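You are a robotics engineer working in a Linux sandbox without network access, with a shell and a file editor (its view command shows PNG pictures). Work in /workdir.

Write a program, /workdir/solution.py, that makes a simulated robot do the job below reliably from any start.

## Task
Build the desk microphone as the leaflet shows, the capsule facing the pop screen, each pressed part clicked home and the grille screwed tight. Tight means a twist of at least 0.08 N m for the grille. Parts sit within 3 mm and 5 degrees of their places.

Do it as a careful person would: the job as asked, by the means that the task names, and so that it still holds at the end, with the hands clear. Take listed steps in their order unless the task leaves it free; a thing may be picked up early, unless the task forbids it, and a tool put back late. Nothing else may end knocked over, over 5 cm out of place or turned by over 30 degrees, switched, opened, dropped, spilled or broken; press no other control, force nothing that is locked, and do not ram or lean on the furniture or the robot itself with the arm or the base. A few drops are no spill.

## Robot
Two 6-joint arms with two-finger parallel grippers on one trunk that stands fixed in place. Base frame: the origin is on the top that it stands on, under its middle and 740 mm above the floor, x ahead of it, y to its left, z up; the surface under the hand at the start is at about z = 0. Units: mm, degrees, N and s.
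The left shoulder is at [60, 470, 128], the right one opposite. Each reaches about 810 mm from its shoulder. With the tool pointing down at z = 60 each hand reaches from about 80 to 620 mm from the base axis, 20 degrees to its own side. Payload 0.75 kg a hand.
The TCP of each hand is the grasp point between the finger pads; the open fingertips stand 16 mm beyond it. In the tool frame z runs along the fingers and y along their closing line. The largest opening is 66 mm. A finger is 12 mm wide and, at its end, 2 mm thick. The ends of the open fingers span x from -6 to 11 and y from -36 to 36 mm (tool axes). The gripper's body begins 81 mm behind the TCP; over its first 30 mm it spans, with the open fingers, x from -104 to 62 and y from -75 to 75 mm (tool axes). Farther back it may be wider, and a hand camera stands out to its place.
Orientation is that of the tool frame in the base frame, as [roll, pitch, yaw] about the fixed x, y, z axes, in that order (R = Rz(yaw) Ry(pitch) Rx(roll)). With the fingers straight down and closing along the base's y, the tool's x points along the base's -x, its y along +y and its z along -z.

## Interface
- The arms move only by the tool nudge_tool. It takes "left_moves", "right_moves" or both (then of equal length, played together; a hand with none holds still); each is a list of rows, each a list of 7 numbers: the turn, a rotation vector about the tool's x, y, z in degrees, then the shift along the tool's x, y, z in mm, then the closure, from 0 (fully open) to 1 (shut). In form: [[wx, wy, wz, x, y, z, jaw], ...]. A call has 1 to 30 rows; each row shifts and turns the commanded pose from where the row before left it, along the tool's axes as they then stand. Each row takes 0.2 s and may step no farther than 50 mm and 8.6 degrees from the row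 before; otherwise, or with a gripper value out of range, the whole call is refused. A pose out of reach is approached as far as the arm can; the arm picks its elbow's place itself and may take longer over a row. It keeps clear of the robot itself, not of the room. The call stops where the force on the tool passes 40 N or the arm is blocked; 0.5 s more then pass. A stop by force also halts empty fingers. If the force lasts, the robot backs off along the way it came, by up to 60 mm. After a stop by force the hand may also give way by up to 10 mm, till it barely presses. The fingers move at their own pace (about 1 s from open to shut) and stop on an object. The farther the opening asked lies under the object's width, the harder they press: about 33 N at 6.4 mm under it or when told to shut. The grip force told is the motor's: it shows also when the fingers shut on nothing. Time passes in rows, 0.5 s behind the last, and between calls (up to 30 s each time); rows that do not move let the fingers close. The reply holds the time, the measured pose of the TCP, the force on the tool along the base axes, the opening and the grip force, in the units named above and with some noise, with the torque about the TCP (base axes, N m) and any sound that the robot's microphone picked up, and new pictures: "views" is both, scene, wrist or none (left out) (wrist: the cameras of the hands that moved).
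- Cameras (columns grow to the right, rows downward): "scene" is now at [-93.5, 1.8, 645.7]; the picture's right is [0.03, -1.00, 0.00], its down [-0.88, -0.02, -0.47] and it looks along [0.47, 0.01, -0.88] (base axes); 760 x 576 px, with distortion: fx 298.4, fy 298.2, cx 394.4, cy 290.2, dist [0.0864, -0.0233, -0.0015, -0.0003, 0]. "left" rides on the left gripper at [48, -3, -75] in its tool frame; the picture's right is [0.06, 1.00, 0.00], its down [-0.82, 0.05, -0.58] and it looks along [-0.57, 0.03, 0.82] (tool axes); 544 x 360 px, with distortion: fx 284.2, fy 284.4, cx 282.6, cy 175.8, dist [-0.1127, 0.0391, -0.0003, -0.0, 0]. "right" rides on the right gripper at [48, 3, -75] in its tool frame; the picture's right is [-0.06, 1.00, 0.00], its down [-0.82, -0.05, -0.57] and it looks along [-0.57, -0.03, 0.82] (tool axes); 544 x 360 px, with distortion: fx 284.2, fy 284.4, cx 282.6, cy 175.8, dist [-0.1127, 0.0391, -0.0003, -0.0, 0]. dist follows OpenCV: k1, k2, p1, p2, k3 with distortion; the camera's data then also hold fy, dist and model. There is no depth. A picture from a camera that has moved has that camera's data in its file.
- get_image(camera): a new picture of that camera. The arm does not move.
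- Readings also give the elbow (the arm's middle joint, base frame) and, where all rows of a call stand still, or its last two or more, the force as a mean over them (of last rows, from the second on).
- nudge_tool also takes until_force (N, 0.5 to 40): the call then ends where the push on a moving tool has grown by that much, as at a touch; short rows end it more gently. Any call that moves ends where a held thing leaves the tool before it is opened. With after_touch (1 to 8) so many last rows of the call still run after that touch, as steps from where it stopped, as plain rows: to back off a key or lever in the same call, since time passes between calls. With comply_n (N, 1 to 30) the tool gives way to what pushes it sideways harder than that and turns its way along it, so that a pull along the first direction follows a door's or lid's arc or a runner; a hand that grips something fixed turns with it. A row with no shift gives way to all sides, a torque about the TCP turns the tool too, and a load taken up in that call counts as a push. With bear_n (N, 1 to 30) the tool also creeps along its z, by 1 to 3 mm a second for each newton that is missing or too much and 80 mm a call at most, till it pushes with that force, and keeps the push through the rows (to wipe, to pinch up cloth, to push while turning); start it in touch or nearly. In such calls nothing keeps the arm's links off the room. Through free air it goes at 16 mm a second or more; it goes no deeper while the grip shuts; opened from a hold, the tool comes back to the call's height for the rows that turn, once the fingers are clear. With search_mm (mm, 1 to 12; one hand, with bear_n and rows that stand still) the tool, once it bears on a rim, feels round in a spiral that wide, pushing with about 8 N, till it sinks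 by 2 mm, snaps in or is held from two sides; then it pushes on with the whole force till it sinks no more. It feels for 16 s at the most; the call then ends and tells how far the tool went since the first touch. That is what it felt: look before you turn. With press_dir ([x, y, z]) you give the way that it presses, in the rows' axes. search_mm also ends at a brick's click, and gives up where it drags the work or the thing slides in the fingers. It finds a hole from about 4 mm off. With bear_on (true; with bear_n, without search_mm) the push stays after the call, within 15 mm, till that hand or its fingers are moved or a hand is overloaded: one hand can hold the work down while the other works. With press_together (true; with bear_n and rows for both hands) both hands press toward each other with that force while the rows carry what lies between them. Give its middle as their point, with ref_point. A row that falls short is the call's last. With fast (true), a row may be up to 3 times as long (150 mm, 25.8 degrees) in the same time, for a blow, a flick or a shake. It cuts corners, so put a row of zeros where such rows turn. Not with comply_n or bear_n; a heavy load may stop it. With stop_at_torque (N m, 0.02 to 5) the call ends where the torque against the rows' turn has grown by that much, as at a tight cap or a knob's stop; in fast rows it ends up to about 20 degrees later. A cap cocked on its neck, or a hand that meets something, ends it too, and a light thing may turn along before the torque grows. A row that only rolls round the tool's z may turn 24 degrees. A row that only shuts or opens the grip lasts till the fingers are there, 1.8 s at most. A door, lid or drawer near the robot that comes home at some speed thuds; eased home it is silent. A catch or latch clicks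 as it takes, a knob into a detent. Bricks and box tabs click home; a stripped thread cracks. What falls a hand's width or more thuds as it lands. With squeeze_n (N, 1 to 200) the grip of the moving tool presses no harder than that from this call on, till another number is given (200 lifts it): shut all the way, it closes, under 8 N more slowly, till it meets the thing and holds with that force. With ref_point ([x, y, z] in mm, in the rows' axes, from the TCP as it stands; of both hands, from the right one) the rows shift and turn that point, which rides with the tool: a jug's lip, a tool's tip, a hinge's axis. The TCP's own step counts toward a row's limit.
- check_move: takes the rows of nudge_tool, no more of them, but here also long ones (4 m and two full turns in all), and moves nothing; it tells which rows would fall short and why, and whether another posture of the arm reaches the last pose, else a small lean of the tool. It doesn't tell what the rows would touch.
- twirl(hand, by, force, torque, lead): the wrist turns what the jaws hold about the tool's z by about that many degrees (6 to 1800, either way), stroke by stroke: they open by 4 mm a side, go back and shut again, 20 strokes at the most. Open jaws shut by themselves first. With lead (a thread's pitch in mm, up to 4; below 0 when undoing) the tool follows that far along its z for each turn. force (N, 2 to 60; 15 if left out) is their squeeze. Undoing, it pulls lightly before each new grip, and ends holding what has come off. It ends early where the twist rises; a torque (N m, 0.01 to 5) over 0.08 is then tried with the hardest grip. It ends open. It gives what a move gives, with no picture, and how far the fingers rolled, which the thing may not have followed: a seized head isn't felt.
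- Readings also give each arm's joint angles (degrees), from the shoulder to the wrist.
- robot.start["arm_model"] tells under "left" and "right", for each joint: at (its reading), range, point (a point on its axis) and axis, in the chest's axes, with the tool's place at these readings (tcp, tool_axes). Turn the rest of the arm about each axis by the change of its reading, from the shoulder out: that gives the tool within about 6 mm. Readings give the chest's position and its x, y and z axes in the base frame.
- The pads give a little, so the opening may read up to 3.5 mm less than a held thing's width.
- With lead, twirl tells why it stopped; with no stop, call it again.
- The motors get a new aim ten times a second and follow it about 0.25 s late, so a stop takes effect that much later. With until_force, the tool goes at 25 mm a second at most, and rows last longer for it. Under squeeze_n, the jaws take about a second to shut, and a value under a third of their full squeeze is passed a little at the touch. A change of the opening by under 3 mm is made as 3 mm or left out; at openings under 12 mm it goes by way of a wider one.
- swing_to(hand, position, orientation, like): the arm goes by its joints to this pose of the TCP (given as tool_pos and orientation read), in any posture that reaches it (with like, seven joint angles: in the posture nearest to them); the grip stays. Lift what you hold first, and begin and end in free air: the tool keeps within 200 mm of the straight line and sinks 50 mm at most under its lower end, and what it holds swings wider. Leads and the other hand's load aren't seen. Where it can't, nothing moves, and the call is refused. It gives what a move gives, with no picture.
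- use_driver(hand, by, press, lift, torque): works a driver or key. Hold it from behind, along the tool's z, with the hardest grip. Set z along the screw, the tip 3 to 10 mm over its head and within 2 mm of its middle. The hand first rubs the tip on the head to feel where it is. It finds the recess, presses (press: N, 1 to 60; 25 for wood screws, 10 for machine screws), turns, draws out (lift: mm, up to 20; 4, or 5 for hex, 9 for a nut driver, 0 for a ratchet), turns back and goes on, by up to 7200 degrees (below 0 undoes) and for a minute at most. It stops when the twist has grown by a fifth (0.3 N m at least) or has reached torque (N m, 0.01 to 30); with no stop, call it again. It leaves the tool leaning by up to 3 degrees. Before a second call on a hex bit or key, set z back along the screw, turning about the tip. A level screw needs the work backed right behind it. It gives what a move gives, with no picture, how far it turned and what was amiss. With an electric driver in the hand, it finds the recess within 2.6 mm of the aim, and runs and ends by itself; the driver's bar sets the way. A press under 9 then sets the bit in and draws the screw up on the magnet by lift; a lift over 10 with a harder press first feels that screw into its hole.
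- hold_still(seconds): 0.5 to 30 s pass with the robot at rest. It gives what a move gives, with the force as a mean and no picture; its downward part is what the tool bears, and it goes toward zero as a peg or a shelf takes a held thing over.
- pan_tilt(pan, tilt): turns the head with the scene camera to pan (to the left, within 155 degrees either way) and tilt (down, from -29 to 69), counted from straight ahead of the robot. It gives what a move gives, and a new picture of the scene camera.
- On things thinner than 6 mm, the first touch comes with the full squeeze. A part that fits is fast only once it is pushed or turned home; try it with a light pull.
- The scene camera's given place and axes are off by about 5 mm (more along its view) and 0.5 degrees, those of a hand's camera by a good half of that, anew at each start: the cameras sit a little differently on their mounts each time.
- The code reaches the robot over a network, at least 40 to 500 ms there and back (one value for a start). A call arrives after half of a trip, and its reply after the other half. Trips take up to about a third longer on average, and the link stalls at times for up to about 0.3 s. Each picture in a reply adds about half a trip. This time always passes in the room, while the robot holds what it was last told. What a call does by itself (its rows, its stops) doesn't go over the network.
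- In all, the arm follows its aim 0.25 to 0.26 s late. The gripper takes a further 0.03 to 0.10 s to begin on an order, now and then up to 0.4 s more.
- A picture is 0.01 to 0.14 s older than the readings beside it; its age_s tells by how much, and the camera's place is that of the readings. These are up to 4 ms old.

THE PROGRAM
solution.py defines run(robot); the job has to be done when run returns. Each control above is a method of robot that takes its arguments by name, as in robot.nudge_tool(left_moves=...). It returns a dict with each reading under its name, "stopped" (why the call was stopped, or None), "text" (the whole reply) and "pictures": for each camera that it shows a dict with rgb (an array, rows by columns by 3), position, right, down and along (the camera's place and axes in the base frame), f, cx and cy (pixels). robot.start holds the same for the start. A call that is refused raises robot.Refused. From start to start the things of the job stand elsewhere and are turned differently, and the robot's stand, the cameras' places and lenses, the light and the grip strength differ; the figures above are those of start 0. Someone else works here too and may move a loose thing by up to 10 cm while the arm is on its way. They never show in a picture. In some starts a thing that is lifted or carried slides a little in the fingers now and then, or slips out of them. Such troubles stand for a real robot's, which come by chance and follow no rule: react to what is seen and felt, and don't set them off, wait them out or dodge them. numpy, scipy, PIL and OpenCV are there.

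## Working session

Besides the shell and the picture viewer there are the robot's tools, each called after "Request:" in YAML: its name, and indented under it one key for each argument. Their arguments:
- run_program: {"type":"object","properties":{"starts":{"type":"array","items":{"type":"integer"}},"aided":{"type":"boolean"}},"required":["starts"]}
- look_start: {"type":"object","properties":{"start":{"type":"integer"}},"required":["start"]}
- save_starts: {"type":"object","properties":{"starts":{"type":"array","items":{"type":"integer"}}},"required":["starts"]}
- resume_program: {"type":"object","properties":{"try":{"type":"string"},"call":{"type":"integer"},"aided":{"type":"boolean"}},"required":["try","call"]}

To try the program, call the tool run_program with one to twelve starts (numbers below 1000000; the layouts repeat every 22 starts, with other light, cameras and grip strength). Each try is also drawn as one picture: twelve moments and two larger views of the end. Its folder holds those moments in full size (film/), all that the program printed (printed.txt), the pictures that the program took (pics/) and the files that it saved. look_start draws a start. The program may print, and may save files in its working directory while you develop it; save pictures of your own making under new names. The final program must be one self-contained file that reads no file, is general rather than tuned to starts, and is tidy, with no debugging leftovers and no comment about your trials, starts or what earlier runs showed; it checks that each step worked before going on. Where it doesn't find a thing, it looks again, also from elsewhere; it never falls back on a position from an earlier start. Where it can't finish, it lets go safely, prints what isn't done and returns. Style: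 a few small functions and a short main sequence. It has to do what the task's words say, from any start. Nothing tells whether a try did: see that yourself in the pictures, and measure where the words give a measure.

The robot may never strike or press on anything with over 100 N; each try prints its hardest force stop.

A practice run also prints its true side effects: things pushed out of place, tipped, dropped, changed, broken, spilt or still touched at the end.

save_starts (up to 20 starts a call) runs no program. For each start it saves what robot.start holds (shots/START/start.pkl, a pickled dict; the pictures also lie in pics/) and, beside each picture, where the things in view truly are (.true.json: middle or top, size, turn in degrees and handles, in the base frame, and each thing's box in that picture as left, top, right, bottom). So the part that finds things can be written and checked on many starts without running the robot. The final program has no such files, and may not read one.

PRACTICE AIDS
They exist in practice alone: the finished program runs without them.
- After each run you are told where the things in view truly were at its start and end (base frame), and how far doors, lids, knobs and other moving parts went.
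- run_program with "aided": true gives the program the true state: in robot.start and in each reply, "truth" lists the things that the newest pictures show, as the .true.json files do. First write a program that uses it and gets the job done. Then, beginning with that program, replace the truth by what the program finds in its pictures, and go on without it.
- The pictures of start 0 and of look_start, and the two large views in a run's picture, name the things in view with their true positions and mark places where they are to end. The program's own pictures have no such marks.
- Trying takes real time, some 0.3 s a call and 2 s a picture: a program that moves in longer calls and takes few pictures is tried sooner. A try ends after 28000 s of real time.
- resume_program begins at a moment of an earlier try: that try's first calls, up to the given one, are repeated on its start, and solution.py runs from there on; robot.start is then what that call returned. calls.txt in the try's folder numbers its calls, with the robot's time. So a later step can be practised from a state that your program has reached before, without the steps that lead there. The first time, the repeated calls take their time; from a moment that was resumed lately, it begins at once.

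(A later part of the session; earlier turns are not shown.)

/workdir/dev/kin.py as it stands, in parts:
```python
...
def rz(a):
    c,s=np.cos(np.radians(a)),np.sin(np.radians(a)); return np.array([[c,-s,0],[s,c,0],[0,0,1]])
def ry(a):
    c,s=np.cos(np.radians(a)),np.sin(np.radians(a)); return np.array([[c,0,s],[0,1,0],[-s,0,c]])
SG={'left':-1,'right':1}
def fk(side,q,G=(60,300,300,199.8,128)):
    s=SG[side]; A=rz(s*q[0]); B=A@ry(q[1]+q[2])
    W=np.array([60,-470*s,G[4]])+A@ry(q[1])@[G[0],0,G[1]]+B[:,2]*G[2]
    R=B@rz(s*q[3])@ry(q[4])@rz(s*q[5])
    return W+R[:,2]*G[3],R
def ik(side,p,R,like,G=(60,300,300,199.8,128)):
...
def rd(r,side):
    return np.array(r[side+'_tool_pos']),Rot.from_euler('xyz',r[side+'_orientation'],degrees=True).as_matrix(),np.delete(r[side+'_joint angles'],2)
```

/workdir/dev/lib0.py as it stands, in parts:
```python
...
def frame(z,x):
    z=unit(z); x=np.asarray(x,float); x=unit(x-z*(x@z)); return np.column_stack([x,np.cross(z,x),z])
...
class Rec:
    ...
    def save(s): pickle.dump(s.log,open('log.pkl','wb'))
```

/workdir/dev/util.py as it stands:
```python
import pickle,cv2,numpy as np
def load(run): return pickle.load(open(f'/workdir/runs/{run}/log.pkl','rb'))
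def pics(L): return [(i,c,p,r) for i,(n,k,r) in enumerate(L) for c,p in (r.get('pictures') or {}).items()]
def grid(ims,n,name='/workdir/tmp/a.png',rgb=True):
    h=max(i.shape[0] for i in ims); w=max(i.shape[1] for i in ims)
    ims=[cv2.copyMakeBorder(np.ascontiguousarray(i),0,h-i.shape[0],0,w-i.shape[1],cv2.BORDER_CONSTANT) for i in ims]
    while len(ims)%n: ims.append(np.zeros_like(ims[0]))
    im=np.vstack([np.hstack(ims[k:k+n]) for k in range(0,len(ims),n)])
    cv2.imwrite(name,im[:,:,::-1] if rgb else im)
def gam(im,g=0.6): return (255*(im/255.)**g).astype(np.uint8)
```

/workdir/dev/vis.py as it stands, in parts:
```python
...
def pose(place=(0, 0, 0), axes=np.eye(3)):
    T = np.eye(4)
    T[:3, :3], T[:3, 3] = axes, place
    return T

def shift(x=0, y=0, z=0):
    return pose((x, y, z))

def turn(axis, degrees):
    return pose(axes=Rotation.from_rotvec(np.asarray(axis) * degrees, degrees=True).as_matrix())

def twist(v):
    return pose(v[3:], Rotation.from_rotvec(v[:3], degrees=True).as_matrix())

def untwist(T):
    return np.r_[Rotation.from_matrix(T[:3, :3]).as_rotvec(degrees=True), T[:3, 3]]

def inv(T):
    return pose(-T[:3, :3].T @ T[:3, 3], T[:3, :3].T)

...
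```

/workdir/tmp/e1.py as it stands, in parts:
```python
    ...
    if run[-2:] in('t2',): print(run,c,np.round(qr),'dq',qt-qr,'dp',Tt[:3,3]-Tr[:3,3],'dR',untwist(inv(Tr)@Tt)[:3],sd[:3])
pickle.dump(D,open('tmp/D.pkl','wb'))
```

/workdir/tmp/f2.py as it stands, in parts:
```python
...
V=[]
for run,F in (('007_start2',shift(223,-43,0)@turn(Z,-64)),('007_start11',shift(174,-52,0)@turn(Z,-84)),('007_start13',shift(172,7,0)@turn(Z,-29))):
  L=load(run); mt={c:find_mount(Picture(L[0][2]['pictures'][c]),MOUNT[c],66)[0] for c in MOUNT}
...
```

```bash
cd /workdir; cat > tmp/e2.py <<'E'
import sys; sys.path.insert(0,'dev'); sys.path.insert(0,'tmp')
from util import *
from vis import *
from kin import *
from scipy.optimize import least_squares
D=pickle.load(open('tmp/D.pkl','rb'))
G=np.array((59.6,300,300,199.8,128))
def model(c,q,P):
    a=np.radians(q); 
    T0,R0=fk(c,q,G); z=R0[:,2]
    s=SG[c]; A=rz(s*q[0]); B=A@ry(q[1]+q[2]); C=B@rz(s*q[3])
    W=T0-199.8*z; S=np.array([60,-470*s,128]); E=S+A@ry(q[1])@[59.6,0,300]
    com=W+80*z
    tq=lambda o,ax,pts: sum(m*np.cross(p-o,-Z)@ax for m,p in pts)/300
    g=np.array([0,tq(S,A[:,1],[(.8,(S+E)/2),(.6,(E+W)/2),(.8,com)]),tq(E,A[:,1],[(.6,(E+W)/2),(.8,com)]),tq(W,s*B[:,2],[(.8,com)]),tq(W,C[:,1],[(.8,com)]),0])
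    dq=P['off']+P['sag']*g+P['gain']*np.radians(q-[70,20,80,0,85,0])
    p,R=fk(c,q+dq,G+np.r_[P['len'],0,0])
    return shift(*S)@twist(P['base'])@shift(*-S)@pose(p,R)@twist(P['tool'])
SZ={'off':6,'sag':6,'gain':6,'len':3,'base':6,'tool':6}
SIG={'off':[3]*6,'sag':[1]*6,'gain':[1]*6,'len':[2]*3,'base':[2,2,2,5,5,5],'tool':[3,3,3,5,5,5]}
for use in (['off'],['off','sag'],['tool'],['base','tool'],['off','tool'],['off','sag','tool'],['off','base','tool'],['off','sag','gain','len','base','tool']):
  print(use)
  for run in ('007_start2','007_start11','007_start13'):
    R=[d for d in D if d[0]==run]; arms=sorted({d[1] for d in R}); n=sum(SZ[u] for u in use)
    def un(x):
        P={k:np.zeros(v) for k,v in SZ.items()}; i=0
        for u in use: P[u]=x[i:i+SZ[u]]; i+=SZ[u]
        return P
    def f(x,raw=False):
        out=[]
        for _,c,q,F,T,mt,sd in R:
            P=un(x[3+n*arms.index(c):]); e=untwist(inv(F@shift(x[0],x[1])@turn(Z,x[2])@shift(0,0,25))@model(c,q,P)@mt@T@shift(0,0,25))
            out.append(e if raw else e/[.2,.2,.15,.3,.3,.5])
        return np.array(out) if raw else np.r_[np.concatenate(out),x[:3]/.3,x[3:]/np.tile(np.concatenate([SIG[u] for u in use]),len(arms))]
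    o=least_squares(f,np.zeros(3+n*len(arms)),loss='soft_l1')
    print('  ',run,f(o.x,True).std(0),'|',*[o.x[3+n*k:3+n*k+n] for k in range(len(arms))] if n<=18 else '')
E
time python3 tmp/e2.py
```

```text
['off']
   007_start2 [0.23 0.15 0.12 0.63 0.9  0.7 ] | [ 1.1   0.4  -0.26 -3.19  1.33 -2.48] [ 0.44  0.3  -0.65 -1.28  1.47 -0.85]
   007_start11 [0.16 0.14 0.12 0.36 0.69 0.36] | [ 2.7   0.59 -0.66 -4.08 -3.71 -7.82] [-1.07  0.01 -0.52  0.56  2.38 -0.26]
   007_start13 [0.49 0.37 0.12 0.76 0.33 1.72] | [ 0.37  0.12 -0.57 -0.43  0.15 -1.1 ]
['off', 'sag']
   007_start2 [0.19 0.18 0.13 0.7  0.74 0.66] | [ 0.79  0.21 -2.   -3.24  1.42 -2.66 -0.    0.12  1.44 -3.22  0.84  0.  ] [ 0.11  1.12 -0.72 -1.27  1.6  -1.29  0.   -0.26 -0.38 -3.84  0.78  0.  ]
   007_start11 [0.15 0.14 0.13 0.31 0.59 0.36] | [ 2.7   0.43 -1.26 -4.1  -3.68 -7.81  0.    0.07  0.52 -0.1   1.05  0.  ] [-1.09  0.14 -0.43  0.59  2.45 -0.28 -0.   -0.05 -0.16  3.1   1.56  0.  ]
   007_start13 [0.48 0.37 0.11 0.77 0.31 1.68] | [ 0.37  0.35 -0.38 -0.42  0.21 -1.11 -0.   -0.09 -0.25 -0.22  0.64  0.  ]
['tool']
   007_start2 [2.07 0.77 0.36 5.42 3.75 2.72] | [ 0.09  2.19  3.99 -3.18 -0.58  2.84] [ 0.57  1.27 -1.31  5.25  3.68 -1.37]
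   007_start11 [2.69 0.98 0.42 4.16 4.1  2.7 ] | [ -0.43  -4.86   8.32   3.57 -10.66   1.91] [ 0.01  1.66 -1.14 -4.31  0.39 -3.08]
   007_start13 [0.52 0.38 0.16 0.89 0.35 1.76] | [-0.31 -0.06  1.26 -0.43 -1.03 -1.99]
['base', 'tool']
   007_start2 [0.26 0.19 0.31 1.48 1.39 3.35] | [ 2.76 -2.97 -1.02 13.12  6.9  18.7   0.49 -0.36  2.51 -1.06 -1.59  4.96] [-1.57 -0.88  0.67  9.99 -6.62 12.41 -0.21 -0.14 -0.85 -1.88  1.75  2.47]
   007_start11 [0.39 0.2  0.4  1.96 1.46 2.37] | [ -2.67  -4.61  -2.28  14.6  -15.68 -38.37   0.15  -0.21   6.68   0.31  -1.62  -7.08] [-1.67  0.99 -0.23  2.86 -6.25 19.53  0.    0.09 -0.96 -0.76 -0.59  2.84]
   007_start13 [0.51 0.34 0.13 0.83 0.35 1.74] | [-0.27 -0.41 -0.35  2.34 -1.2  -1.25 -0.01  0.14  0.92 -0.77 -0.34 -0.52]
['off', 'tool']
   007_start2 [0.15 0.14 0.12 0.41 0.37 0.79] | [ 0.84  0.67 -0.34 -3.26  1.28 -1.45 -0.13 -0.17  1.45 -1.01  0.14 -1.99] [ 0.11  0.31 -0.47 -1.38  1.34 -0.48 -0.11 -0.13 -0.48 -1.55 -0.01 -0.9 ]
   007_start11 [0.12 0.12 0.13 0.19 0.18 0.37] | [ 2.69  0.39 -0.39 -3.97 -3.79 -3.89 -0.17 -0.05  3.89 -1.02 -0.51  0.44] [-1.09  0.18 -0.43  0.55  2.36 -0.16 -0.1  -0.17 -0.16 -0.35  0.24 -1.67]
   007_start13 [0.5  0.35 0.12 0.76 0.28 1.74] | [ 0.31 -0.11 -0.22 -0.41 -0.12 -0.54  0.08  0.16  0.54 -0.93 -0.02 -0.06]
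['off', 'sag', 'tool']
   007_start2 [0.13 0.16 0.11 0.39 0.32 0.66] | [ 0.73  1.22 -0.57 -3.26  1.21 -1.5   0.   -0.13  0.07 -3.11 -0.    0.   -0.15 -0.13  1.5  -0.88  0.17 -3.36] [-0.05  0.84  0.27 -1.35  1.39 -0.57 -0.   -0.26 -0.76 -0.81  0.2   0.   -0.07 -0.16 -0.57 -1.45  0.   -0.85]
   007_start11 [0.12 0.12 0.13 0.19 0.17 0.35] | [ 2.69  0.35 -0.49 -3.98 -3.78 -3.89 -0.    0.02  0.09 -0.26  0.13  0.   -0.17 -0.05  3.89 -1.01 -0.48  0.38] [-1.08  0.36 -0.66  0.54  2.33 -0.16  0.   -0.09  0.23 -0.05 -0.34  0.   -0.11 -0.18 -0.16 -0.33  0.24 -1.83]
   007_start13 [0.49 0.35 0.12 0.77 0.27 1.69] | [ 0.31  0.25  0.57 -0.41 -0.11 -0.54 -0.   -0.13 -0.78 -0.63  0.1  -0.    0.06  0.13  0.54 -0.89 -0.09 -0.49]
['off', 'base', 'tool']
   007_start2 [0.1  0.12 0.09 0.31 0.29 0.57] | [ 0.64  1.36  0.26 -2.86  1.02 -1.33 -0.79 -0.8  -0.28  3.6  -1.34  1.05 -0.04 -0.07  1.33 -0.64 -0.09 -1.18] [ 0.36 -0.43  0.33 -1.4   1.16 -0.36 -0.15  0.18  0.16  5.68  1.93  1.54 -0.02 -0.21 -0.36 -0.93  0.31  0.44]
   007_start11 [0.13 0.1  0.12 0.18 0.14 0.36] | [  0.9    0.59  -0.4   -3.88  -3.76  -4.08  -0.17  -0.19  -0.39 -12.73  -3.03  -0.3   -0.12  -0.04   4.08  -0.96  -0.15   0.23] [-0.28 -0.18 -0.25  0.52  2.28 -0.32 -0.27  0.08 -0.12  5.06 -0.6   0.7  -0.09 -0.19 -0.32 -0.32  0.06 -1.33]
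   007_start13 [0.49 0.36 0.12 0.74 0.29 1.73] | [ 0.1   0.06 -0.1  -0.57 -0.24 -0.6  -0.08  0.19 -0.04 -1.77 -0.88  2.3   0.01  0.08  0.6  -0.75 -0.12  0.5 ]
['off', 'sag', 'gain', 'len', 'base', 'tool']
   007_start2 [0.09 0.11 0.08 0.28 0.24 0.56] |
   007_start11 [0.12 0.1  0.09 0.17 0.11 0.32] |
   007_start13 [0.45 0.35 0.12 0.71 0.26 1.55] |
real	2m25.318s
user	2m27.631s
sys	0m0.103s
```

```bash
cd /workdir; cat dev/lib0.py dev/kin.py > solution.py; cat >> solution.py <<'E'
G=(59.6,300,300,199.8,128)
def run(robot):
    robot=Rec(robot); out=[]
    side='left'
    R=frame([0,0,-1],[0,1,0]); p=np.array([130,40,150.])
    r=robot.swing_to(hand=side,position=list(p),orientation=list(Rot.from_matrix(R).as_euler('xyz',degrees=True)))
    qc=ik(side,p,R,rd(r,side)[2],G)
    def step(q,n=1,tag=''):
        nonlocal qc
        P=[fk(side,qc+(q-qc)*k/n,G) for k in range(n+1)]
        rows=[list(Rot.from_matrix(a[1].T@b[1]).as_rotvec(degrees=True))+list(a[1].T@(b[0]-a[0]))+[1.] for a,b in zip(P,P[1:])]
        r=robot.nudge_tool(left_moves=np.array(rows).tolist()); qc=q
        pm,Rm,qq=rd(r,side); out.append((tag,r['time'],qc.copy(),ik(side,pm,Rm,qq,G),np.r_[r['left_contact_force'],r['left_moment']],r['stopped']))
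    q0=qc.copy()
    step(q0,1)
    for d in [.3]*6+[-.3]*12+[.3]*12+[-1.2,-1.2,-1.2,1.8,0,0,0,0]: step(qc+d,1,'stair')
    for d in (6,-6,-6,6): step(qc+d*np.array([1,-1,1,1,-1,1]),5,'big'); step(qc,1,'hold')
    step(ik(side,np.array([90,90,40.]),R,qc,G),8,'to')
    for z in list(range(25,-30,-5))+list(range(-20,41,10)): step(ik(side,np.array([90,90,z*1.]),R,qc,G),2,'press')
    step(ik(side,np.array([90,90,150.]),R,qc,G),8,'to')
    pickle.dump(out,open('out.pkl','wb'))
    robot.save()
E
```

```text
(no output)
```

Request:
run_program:
  starts: [2]

```text
start 2: the program ran to its end; ended at 76 s after 68 calls; force stops 2, the hardest at 46 N; side effects: none; picture: runs/009_start2/film.png
truly, at the start (base frame, mm): microphone foot middle [223.0, -43.0, 37.0], turned -64.0 degrees; stem tube middle [130.0, 208.0, 15.0], turned -135.0 degrees; rubber damper middle [66.0, 215.0, 6.0], turned 34.0 degrees; brass band middle [148.0, 142.0, 5.0], turned 110.0 degrees; body sleeve middle [240.0, 150.0, 32.0], turned 99.0 degrees; gain knob middle [91.0, -71.0, 9.0], turned 125.0 degrees; bottom cup middle [83.0, 338.0, 13.0], turned 100.0 degrees; circuit board middle [191.0, -277.0, 37.0], turned -59.0 degrees; capsule deck middle [77.0, -172.0, 12.0], turned 61.0 degrees; capsule middle [202.0, -203.0, 6.0], turned 142.0 degrees; grille middle [420.0, -271.0, 25.0], turned 66.0 degrees; pop screen middle [245.0, -368.0, 109.0], turned -59.0 degrees; microphone leaflet middle [510.0, 9.0, 133.0], turned -91.0 degrees; parts rack middle [219.0, -325.0, 10.0], turned -59.0 degrees
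truly, at the end (base frame, mm): microphone foot middle [223.0, -43.0, 37.0], turned -64.0 degrees; stem tube middle [130.0, 208.0, 15.0], turned -135.0 degrees; rubber damper middle [66.0, 215.0, 6.0], turned 34.0 degrees; brass band middle [148.0, 142.0, 5.0], turned 110.0 degrees; body sleeve middle [240.0, 150.0, 32.0], turned 99.0 degrees; gain knob middle [91.0, -71.0, 9.0], turned 125.0 degrees; bottom cup middle [83.0, 338.0, 13.0], turned 100.0 degrees; circuit board middle [191.0, -277.0, 37.0], turned -59.0 degrees; capsule deck middle [77.0, -172.0, 12.0], turned 61.0 degrees; capsule middle [202.0, -203.0, 6.0], turned 142.0 degrees; grille middle [420.0, -271.0, 25.0], turned 66.0 degrees; pop screen middle [245.0, -368.0, 109.0], turned -59.0 degrees; microphone leaflet middle [510.0, 9.0, 133.0], turned -91.0 degrees; parts rack middle [219.0, -325.0, 10.0], turned -59.0 degrees
```

```bash
cd /workdir; cat > tmp/k1.py <<'E'
import sys; sys.path.insert(0,'dev')
from kin import *
import pickle
G=(59.6,300,300,199.8,128)
O=pickle.load(open('runs/009_start2/out.pkl','rb'))
def jac(side,q):
    p,R=fk(side,q,G); J=[]
    for e in np.eye(6):
        a,B=fk(side,q+e*.001,G); J.append(np.r_[(a-p)/1000,Rot.from_matrix(B@R.T).as_rotvec()]/np.radians(.001))
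    return np.array(J).T
A=[]
for k,(tag,t,qc,q,f,st) in enumerate(O):
    tau=jac('left',q).T@f; A.append(np.r_[qc-q,tau])
    if k%2==0 or k>30: print(tag,t,'q',q-O[0][2],'c-q',qc-q,'tau',tau,f[:3] if tag=='press' else '',st or '')
A=np.array(A)
for j in range(6): print(j,np.polyfit(np.radians(A[:,j]),A[:,6+j],1),np.corrcoef(A[:,j],A[:,6+j])[0,1])
E
python3 tmp/k1.py
```

```text
 3.3 q [-0.06  0.24  0.25  0.04 -0.08  0.04] c-q [ 0.06 -0.24 -0.25 -0.04  0.08 -0.04] tau [-0.13 -0.09  0.34 -0.04  0.32 -0.02]  
stair 5.2 q [0.37 0.7  0.73 0.55 0.27 0.29] c-q [ 0.23 -0.1  -0.13  0.05  0.33  0.31] tau [ 0.19 -0.51 -0.4   0.02 -0.1  -0.05]  
stair 7.1 q [1.04 1.44 1.17 1.2  1.   0.77] c-q [ 0.16 -0.24  0.03 -0.    0.2   0.43] tau [-0.03 -0.12 -0.03 -0.05 -0.02 -0.03]  
stair 8.9 q [1.59 1.9  1.81 1.78 1.46 1.76] c-q [ 0.21 -0.1  -0.01  0.02  0.34  0.04] tau [-0.02 -0.37 -0.1  -0.02  0.06 -0.01]  
stair 10.8 q [1.31 2.04 1.46 1.44 1.63 1.43] c-q [-0.11 -0.84 -0.26 -0.24 -0.43 -0.23] tau [-0.07  0.14  0.92 -0.02  0.62  0.03]  
stair 12.7 q [0.77 2.01 1.18 0.7  0.96 0.59] c-q [-0.17 -1.41 -0.58 -0.1  -0.36  0.01] tau [ 0.34  0.53  0.9   0.18  0.45 -0.03]  
stair 14.5 q [ 0.26  2.02  0.63 -0.06  0.27  0.28] c-q [-0.26 -2.02 -0.63  0.06 -0.27 -0.28] tau [-0.16  0.48  0.33 -0.06  0.07 -0.01]  
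stair 16.4 q [-0.46  1.92 -0.28 -0.58 -0.11 -0.46] c-q [-0.14 -2.52 -0.32 -0.02 -0.49 -0.14] tau [ 0.19  0.94  0.43  0.09 -0.08  0.01]  
stair 18.3 q [-1.11  1.21 -0.84 -1.15 -0.88 -0.91] c-q [-0.09 -2.41 -0.36 -0.05 -0.32 -0.29] tau [-0.09  0.74  0.36 -0.01 -0.08 -0.  ]  
stair 20.2 q [-1.62  0.68 -1.45 -1.67 -1.28 -1.4 ] c-q [-0.18 -2.48 -0.35 -0.13 -0.52 -0.4 ] tau [0.16 0.94 0.77 0.1  0.12 0.02]  
stair 22.1 q [-1.42  0.59 -1.19 -1.18 -1.35 -1.3 ] c-q [ 0.22 -1.79 -0.01 -0.02  0.15  0.1 ] tau [-0.43 -0.07 -1.03 -0.19 -0.77  0.03]  
stair 24.0 q [-0.64  0.55 -0.83 -0.86 -0.69 -0.69] c-q [ 0.04 -1.15  0.23  0.26  0.09  0.09] tau [-0.02 -0.61 -0.79 -0.05 -0.34 -0.01]  
stair 25.8 q [-0.13  0.62 -0.13 -0.17 -0.1  -0.4 ] c-q [ 0.13 -0.62  0.13  0.17  0.1   0.4 ] tau [ 0.13 -0.36 -0.71  0.05 -0.42  0.03]  
stair 27.7 q [0.42 0.78 0.6  0.53 0.52 0.54] c-q [ 0.18 -0.18  0.    0.07  0.08  0.06] tau [-0.11 -0.66 -0.32 -0.03  0.03 -0.01]  
stair 29.6 q [1.   1.38 1.21 1.22 1.02 0.93] c-q [ 0.2  -0.18 -0.01 -0.02  0.18  0.27] tau [ 0.02 -0.15 -0.07 -0.02 -0.02  0.01]  
stair 31.6 q [1.72 2.04 1.74 1.68 1.89 1.42] c-q [ 0.08 -0.24  0.06  0.12 -0.09  0.38] tau [ 0.21 -0.29  0.19  0.09  0.2  -0.03]  
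stair 32.6 q [0.89 2.01 1.22 0.63 0.9  1.01] c-q [-0.29 -1.41 -0.62 -0.03 -0.3  -0.41] tau [0.06 0.17 0.51 0.09 0.33 0.03]  
stair 33.5 q [-0.41  1.95 -0.27 -0.42  0.07 -0.63] c-q [-0.19 -2.55 -0.33 -0.18 -0.67  0.03] tau [ 0.02  0.72  0.33  0.03 -0.07 -0.02]  
stair 34.4 q [-1.62  0.74 -1.48 -1.58 -1.19 -1.62] c-q [-0.18 -2.54 -0.32 -0.22 -0.61 -0.18] tau [0.54 0.42 0.27 0.29 0.07 0.02]  
stair 35.4 q [-0.16  0.76 -0.36 -0.27 -0.03 -0.41] c-q [ 0.16 -0.76  0.36  0.27  0.03  0.41] tau [-0.17 -0.42 -0.69 -0.15 -0.35 -0.03]  
stair 36.3 q [-0.14  0.74 -0.25 -0.19 -0.01 -0.41] c-q [ 0.14 -0.74  0.25  0.19  0.01  0.41] tau [ 0.29 -0.58 -0.68  0.12 -0.27 -0.04]  
stair 37.2 q [-0.15  0.77 -0.2  -0.2   0.01 -0.42] c-q [ 0.15 -0.77  0.2   0.2  -0.01  0.42] tau [ 0.22 -0.57 -0.78  0.07 -0.38 -0.03]  
stair 38.1 q [-0.14  0.75 -0.14 -0.2  -0.04 -0.41] c-q [ 0.14 -0.75  0.14  0.2   0.04  0.41] tau [-0.18 -0.5  -0.34 -0.07 -0.05  0.  ]  
stair 39.1 q [-0.12  0.78 -0.15 -0.22  0.04 -0.39] c-q [ 0.12 -0.78  0.15  0.22 -0.04  0.39] tau [ 0.63 -0.58 -0.74  0.24 -0.29 -0.05]  
big 40.8 q [ 5.88 -3.83  5.84  5.63 -5.55  5.7 ] c-q [ 0.12 -2.17  0.16  0.37 -0.45  0.3 ] tau [ 0.28  0.45 -0.68  0.08 -0.63 -0.03]  
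hold 41.8 q [ 5.93 -3.92  5.99  5.63 -5.72  5.83] c-q [ 0.07 -2.08  0.01  0.37 -0.28  0.17] tau [-0.06 -0.24 -1.39  0.02 -0.82 -0.03]  
big 43.5 q [ 0.25  0.22  0.63  0.09 -0.13  0.13] c-q [-0.25 -0.22 -0.63 -0.09  0.13 -0.13] tau [-0.02  0.37  1.09 -0.    0.59  0.02]  
hold 44.4 q [ 0.17  0.19  0.64 -0.01 -0.12 -0.03] c-q [-0.17 -0.19 -0.64  0.01  0.12  0.03] tau [0.2  0.38 1.1  0.13 0.6  0.02]  
big 46.3 q [-5.8   6.21 -5.31 -5.9   5.79 -5.73] c-q [-0.2  -0.21 -0.69 -0.1   0.21 -0.27] tau [-0.11  0.37  1.23  0.04  0.72  0.01]  
hold 47.2 q [-5.8   6.43 -5.6  -5.94  5.96 -5.84] c-q [-0.2  -0.43 -0.4  -0.06  0.04 -0.16] tau [ 0.12 -0.19  0.73  0.13  0.64 -0.  ]  
big 48.9 q [-0.09  2.37 -0.1  -0.2   0.13 -0.14] c-q [ 0.09 -2.37  0.1   0.2  -0.13  0.14] tau [-0.17 -0.1  -0.95 -0.15 -0.62 -0.02]  
hold 49.9 q [-0.03  2.26  0.03 -0.18  0.02 -0.09] c-q [ 0.03 -2.26 -0.03  0.18 -0.02  0.09] tau [-0.01  0.09 -1.18 -0.04 -0.89  0.  ]  
to 52.2 q [  4.64   0.25  25.27  -0.08 -23.42   4.68] c-q [ 0.1  -2.21  0.38  0.08 -0.28  0.05] tau [-0.78 -0.03 -1.2  -0.36 -0.72 -0.01]  
press 53.3 q [  4.67   0.2   26.47  -0.06 -26.07   4.61] c-q [ 0.06 -0.54  0.17  0.06 -0.22  0.12] tau [ 0.02 -0.2  -0.49  0.03 -0.17  0.02] [ 0.  -1.3  0.4] 
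press 54.5 q [  4.75   0.37  26.63  -0.02 -26.8    4.76] c-q [-0.01 -0.15  0.31  0.02 -0.36 -0.03] tau [ 0.05 -0.53 -0.08  0.05  0.22  0.04] [-0.3  0.7  1.8] 
press 55.6 q [  4.75   0.33  26.85  -0.01 -27.09   4.76] c-q [-0.02  0.46  0.37  0.01 -0.93 -0.03] tau [ 0.04 -6.67 -2.27  0.01  1.42 -0.03] [-0.5  5.9 19.8] 
press 56.9 q [  4.74   0.22  27.05   0.01 -27.37   4.74] c-q [-0.01  1.16  0.44 -0.01 -1.49 -0.  ] tau [ 0.23 -9.71 -2.42  0.12  2.61  0.  ] [-1.5 11.4 29.6] 
press 58.3 q [  4.51  -0.06  27.43   0.06 -27.97   4.57] c-q [ 0.22  2.03  0.31 -0.06 -1.75  0.16] tau [ 0.12 -0.04  0.05 -0.01 -0.01 -0.02] [-0.3  0.3  0. ] stopped in row 2 (left hand): the force on the tool passed its limit at 44 N (the readings are from after the stop); the commanded pose is now the measured one
press 59.4 q [  4.54  -0.06  27.45   0.07 -28.09   4.6 ] c-q [ 0.19  2.64  0.53 -0.07 -2.47  0.13] tau [-0.23 -2.39 -0.21 -0.08  0.96 -0.01] [0.3 4.  7.9] 
press 60.5 q [  4.54  -0.1   27.54   0.08 -28.24   4.59] c-q [ 0.19  3.3   0.66 -0.08 -3.16  0.14] tau [-0.27 -7.37 -1.5  -0.09  2.17  0.  ] [-0.1  9.9 22.8] 
press 61.7 q [  4.51  -0.25  27.79   0.12 -28.63   4.44] c-q [ 0.22  4.09  0.61 -0.12 -3.6   0.29] tau [ -0.49 -10.31  -1.57  -0.16   3.35   0.04] [-0.1 15.6 32.4] 
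press 62.9 q [  4.49  -0.34  27.88   0.13 -28.74   4.41] c-q [ 0.24  4.82  0.71 -0.13 -4.33  0.32] tau [-0.08 -0.9  -0.49 -0.03 -0.03  0.03] [0.1 0.4 2.2] stopped in row 2 (left hand): the force on the tool passed its limit at 46 N (the readings are from after the stop); the commanded pose is now the measured one
press 64.0 q [  4.5   -0.34  27.88   0.13 -28.74   4.43] c-q [ 0.23  5.47  0.88 -0.13 -5.15  0.31] tau [ 0.27 -1.94 -0.    0.06  0.89 -0.04] [-0.9  3.7  6.6] 
press 65.2 q [  4.49  -0.33  27.89   0.13 -28.75   4.41] c-q [ 0.24  6.12  1.03 -0.13 -5.96  0.32] tau [-0.03 -7.04 -1.15 -0.03  2.28 -0.03] [-0.7 10.3 22.2] 
press 66.3 q [  4.43  -0.38  27.96   0.27 -28.87   4.27] c-q [ 0.3   5.51  0.8  -0.27 -5.02  0.47] tau [ 0.21 -4.35 -1.13  0.04  1.13 -0.02] [-0.9  5.  13.3] 
press 67.4 q [  4.46  -0.34  27.9    0.18 -28.05   4.36] c-q [ 0.27  4.18  0.5  -0.18 -4.19  0.38] tau [-0.06  0.43  0.63 -0.07  0.14 -0.02] [ 0.1  1.3 -1.1] 
press 68.6 q [  4.47  -0.74  27.5    0.09 -26.45   4.42] c-q [ 0.26  3.33  0.48 -0.09 -4.11  0.31] tau [-0.11  0.77  0.59 -0.01  0.02  0.02] [ 0.2  0.4 -2.1] 
press 69.7 q [  4.46  -1.83  26.84   0.09 -24.7    4.41] c-q [ 0.27  3.21  0.65 -0.09 -4.17  0.32] tau [-0.31  0.72  0.48 -0.1  -0.06 -0.  ] [ 0.8  0.2 -2.1] 
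press 70.9 q [  4.41  -2.95  26.17   0.1  -23.01   4.36] c-q [ 0.32  3.17  0.77 -0.1  -4.15  0.38] tau [-0.41  0.91  0.92 -0.14  0.13  0.03] [ 0.9  1.2 -2.4] 
press 72.0 q [  4.42  -3.85  25.21   0.09 -21.05   4.38] c-q [ 0.31  2.95  1.12 -0.09 -4.38  0.36] tau [-0.11  0.29  0.23 -0.06 -0.03 -0.01] [ 0.3  0.2 -0.9] 
press 73.1 q [  4.46  -4.93  24.52   0.09 -19.37   4.41] c-q [ 0.28  2.98  1.14 -0.09 -4.32  0.32] tau [-0.11  0.64  0.37 -0.07 -0.14 -0.04] [ 0.4 -0.1 -2. ] 
to 75.5 q [  4.52 -11.75  11.58  -0.02   0.38   4.52] c-q [ 0.21  1.57  2.59  0.02 -4.36  0.21] tau [-0.49  0.37 -0.01 -0.27 -0.25 -0.01]  
0 [-24.79   0.01] -0.3140553024163722
1 [-29.14  -0.69] -0.4893102888012849
2 [-28.24  -0.15] -0.343078721352598
3 [-4.65 -0.01] -0.10621292773995025
4 [-10.89  -0.03] -0.42960738920425195
5 [-1.99 -0.  ] -0.35460439036100055
```

```bash
cd /workdir; for d in runs/00[6-9]*; do echo $d $(stat -c %y $d/solution.py | cut -c12-19) $(stat -c %y $d/printed.txt | cut -c12-19) $(stat -c %y $d/film.png| cut -c12-19) $(tail -1 $d/calls.txt); done; python3 - <<'E'
import json,pickle,numpy as np
def T(i): return {x['name']:x for x in json.load(open(f'/workdir/shots/{i}/pics/000_scene.true.json'))['things']}
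for i in (0,1,5,6):
    a,b=T(i),T(i+22); print(i,[ (np.array(a[k]['centre'])-b[k]['centre'])[:2].tolist()+[a[k]['yaw']-b[k]['yaw']] for k in a if k in b][:5])
for i in (20,21): print(i,' '.join(f"{x['name'].split()[-1]}:{int(x['centre'][0])},{int(x['centre'][1])}/{int(x['yaw'])}" for x in T(i).values()))
for i in range(22):
    f=T(i)['microphone foot']; a=np.radians(f['yaw']); u=np.array([np.cos(a),np.sin(a)]); c=np.array(f['centre'][:2])
    print(i,f['yaw'],'post L/R',[int(np.linalg.norm(c+35*u-[60,s])) for s in (470,-470)],'socket',[int(np.linalg.norm(c-60*u-[60,s])) for s in (470,-470)],end=' | ')
    if i%2: print()
E
```

```text
runs/006_start2 03:18:44 03:21:22 00:00:00 75 115.9 s nudge_tool
runs/007_start11 03:23:42 03:26:27 00:00:00 49 101.8 s nudge_tool
runs/007_start13 03:23:39 03:26:28 00:00:00 49 107.0 s nudge_tool
runs/007_start2 03:23:45 03:26:40 00:00:00 49 107.5 s nudge_tool
runs/008_start2 03:31:00 03:31:20 00:00:00 7 10.5 s nudge_tool
runs/009_start2 03:40:33 03:40:34 00:00:00 68 75.5 s nudge_tool
0 [[0.0, 0.0, 0.0], [0.0, 0.0, 0.0], [0.0, 0.0, 0.0], [0.0, 0.0, 0.0], [0.0, 0.0, 0.0]]
1 [[0.0, 0.0, 0.0], [0.0, -1.0, 0.0], [0.0, 0.0, 0.0], [0.0, 0.0, 0.0], [0.0, 0.0, 0.0]]
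5 [[0.0, 0.0, 0.0], [0.0, 0.0, 0.0], [0.0, 0.0, 0.0], [0.0, 0.0, 0.0], [0.0, 0.0, 0.0]]
6 [[0.0, 0.0, 0.0], [0.0, 0.0, 0.0], [0.0, 0.0, 0.0], [0.0, 0.0, 0.0], [0.0, 0.0, 0.0]]
20 foot:259,-45/90 tube:83,33/-85 damper:81,104/-75 band:163,212/-168 sleeve:57,270/-71 knob:73,-341/-20 cup:256,127/-122 board:256,-192/-74 deck:164,-203/-27 capsule:48,-258/-112 grille:55,-131/155 screen:285,-293/-74 leaflet:474,87/-95 rack:271,-245/-74
21 foot:119,-36/86 tube:14,166/-118 damper:165,275/-167 band:252,-10/105 sleeve:6,240/95 knob:288,-111/18 cup:177,183/-97 board:194,-221/-124 deck:-39,-104/-35 capsule:230,-99/29 grille:26,-269/87 screen:136,-308/-124 leaflet:431,81/-86 rack:164,-267/-124
0 124.0 post L/R [436, 540] socket [528, 482] | 1 43.0 post L/R [429, 576] socket [468, 496] | 
2 -64.0 post L/R [572, 433] socket [478, 499] | 3 -96.0 post L/R [571, 395] socket [481, 488] | 
4 -1.0 post L/R [357, 596] socket [347, 593] | 5 -90.0 post L/R [526, 425] socket [432, 519] | 
6 -166.0 post L/R [380, 568] socket [385, 607] | 7 77.0 post L/R [454, 507] socket [541, 412] | 
8 8.0 post L/R [348, 610] socket [349, 590] | 9 -104.0 post L/R [519, 434] socket [433, 529] | 
10 -93.0 post L/R [419, 563] socket [333, 656] | 11 -84.0 post L/R [569, 400] socket [474, 489] | 
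12 -171.0 post L/R [417, 536] socket [431, 572] | 13 -29.0 post L/R [500, 481] socket [437, 509] | 
14 -5.0 post L/R [469, 520] socket [439, 508] | 15 -95.0 post L/R [525, 460] socket [438, 553] | 
16 -86.0 post L/R [526, 447] socket [433, 537] | 17 88.0 post L/R [463, 529] socket [552, 439] | 
18 -85.0 post L/R [538, 426] socket [444, 516] | 19 -5.0 post L/R [542, 496] socket [502, 470] | 
20 90.0 post L/R [519, 501] socket [608, 415] | 21 86.0 post L/R [475, 472] socket [568, 378] | 
```

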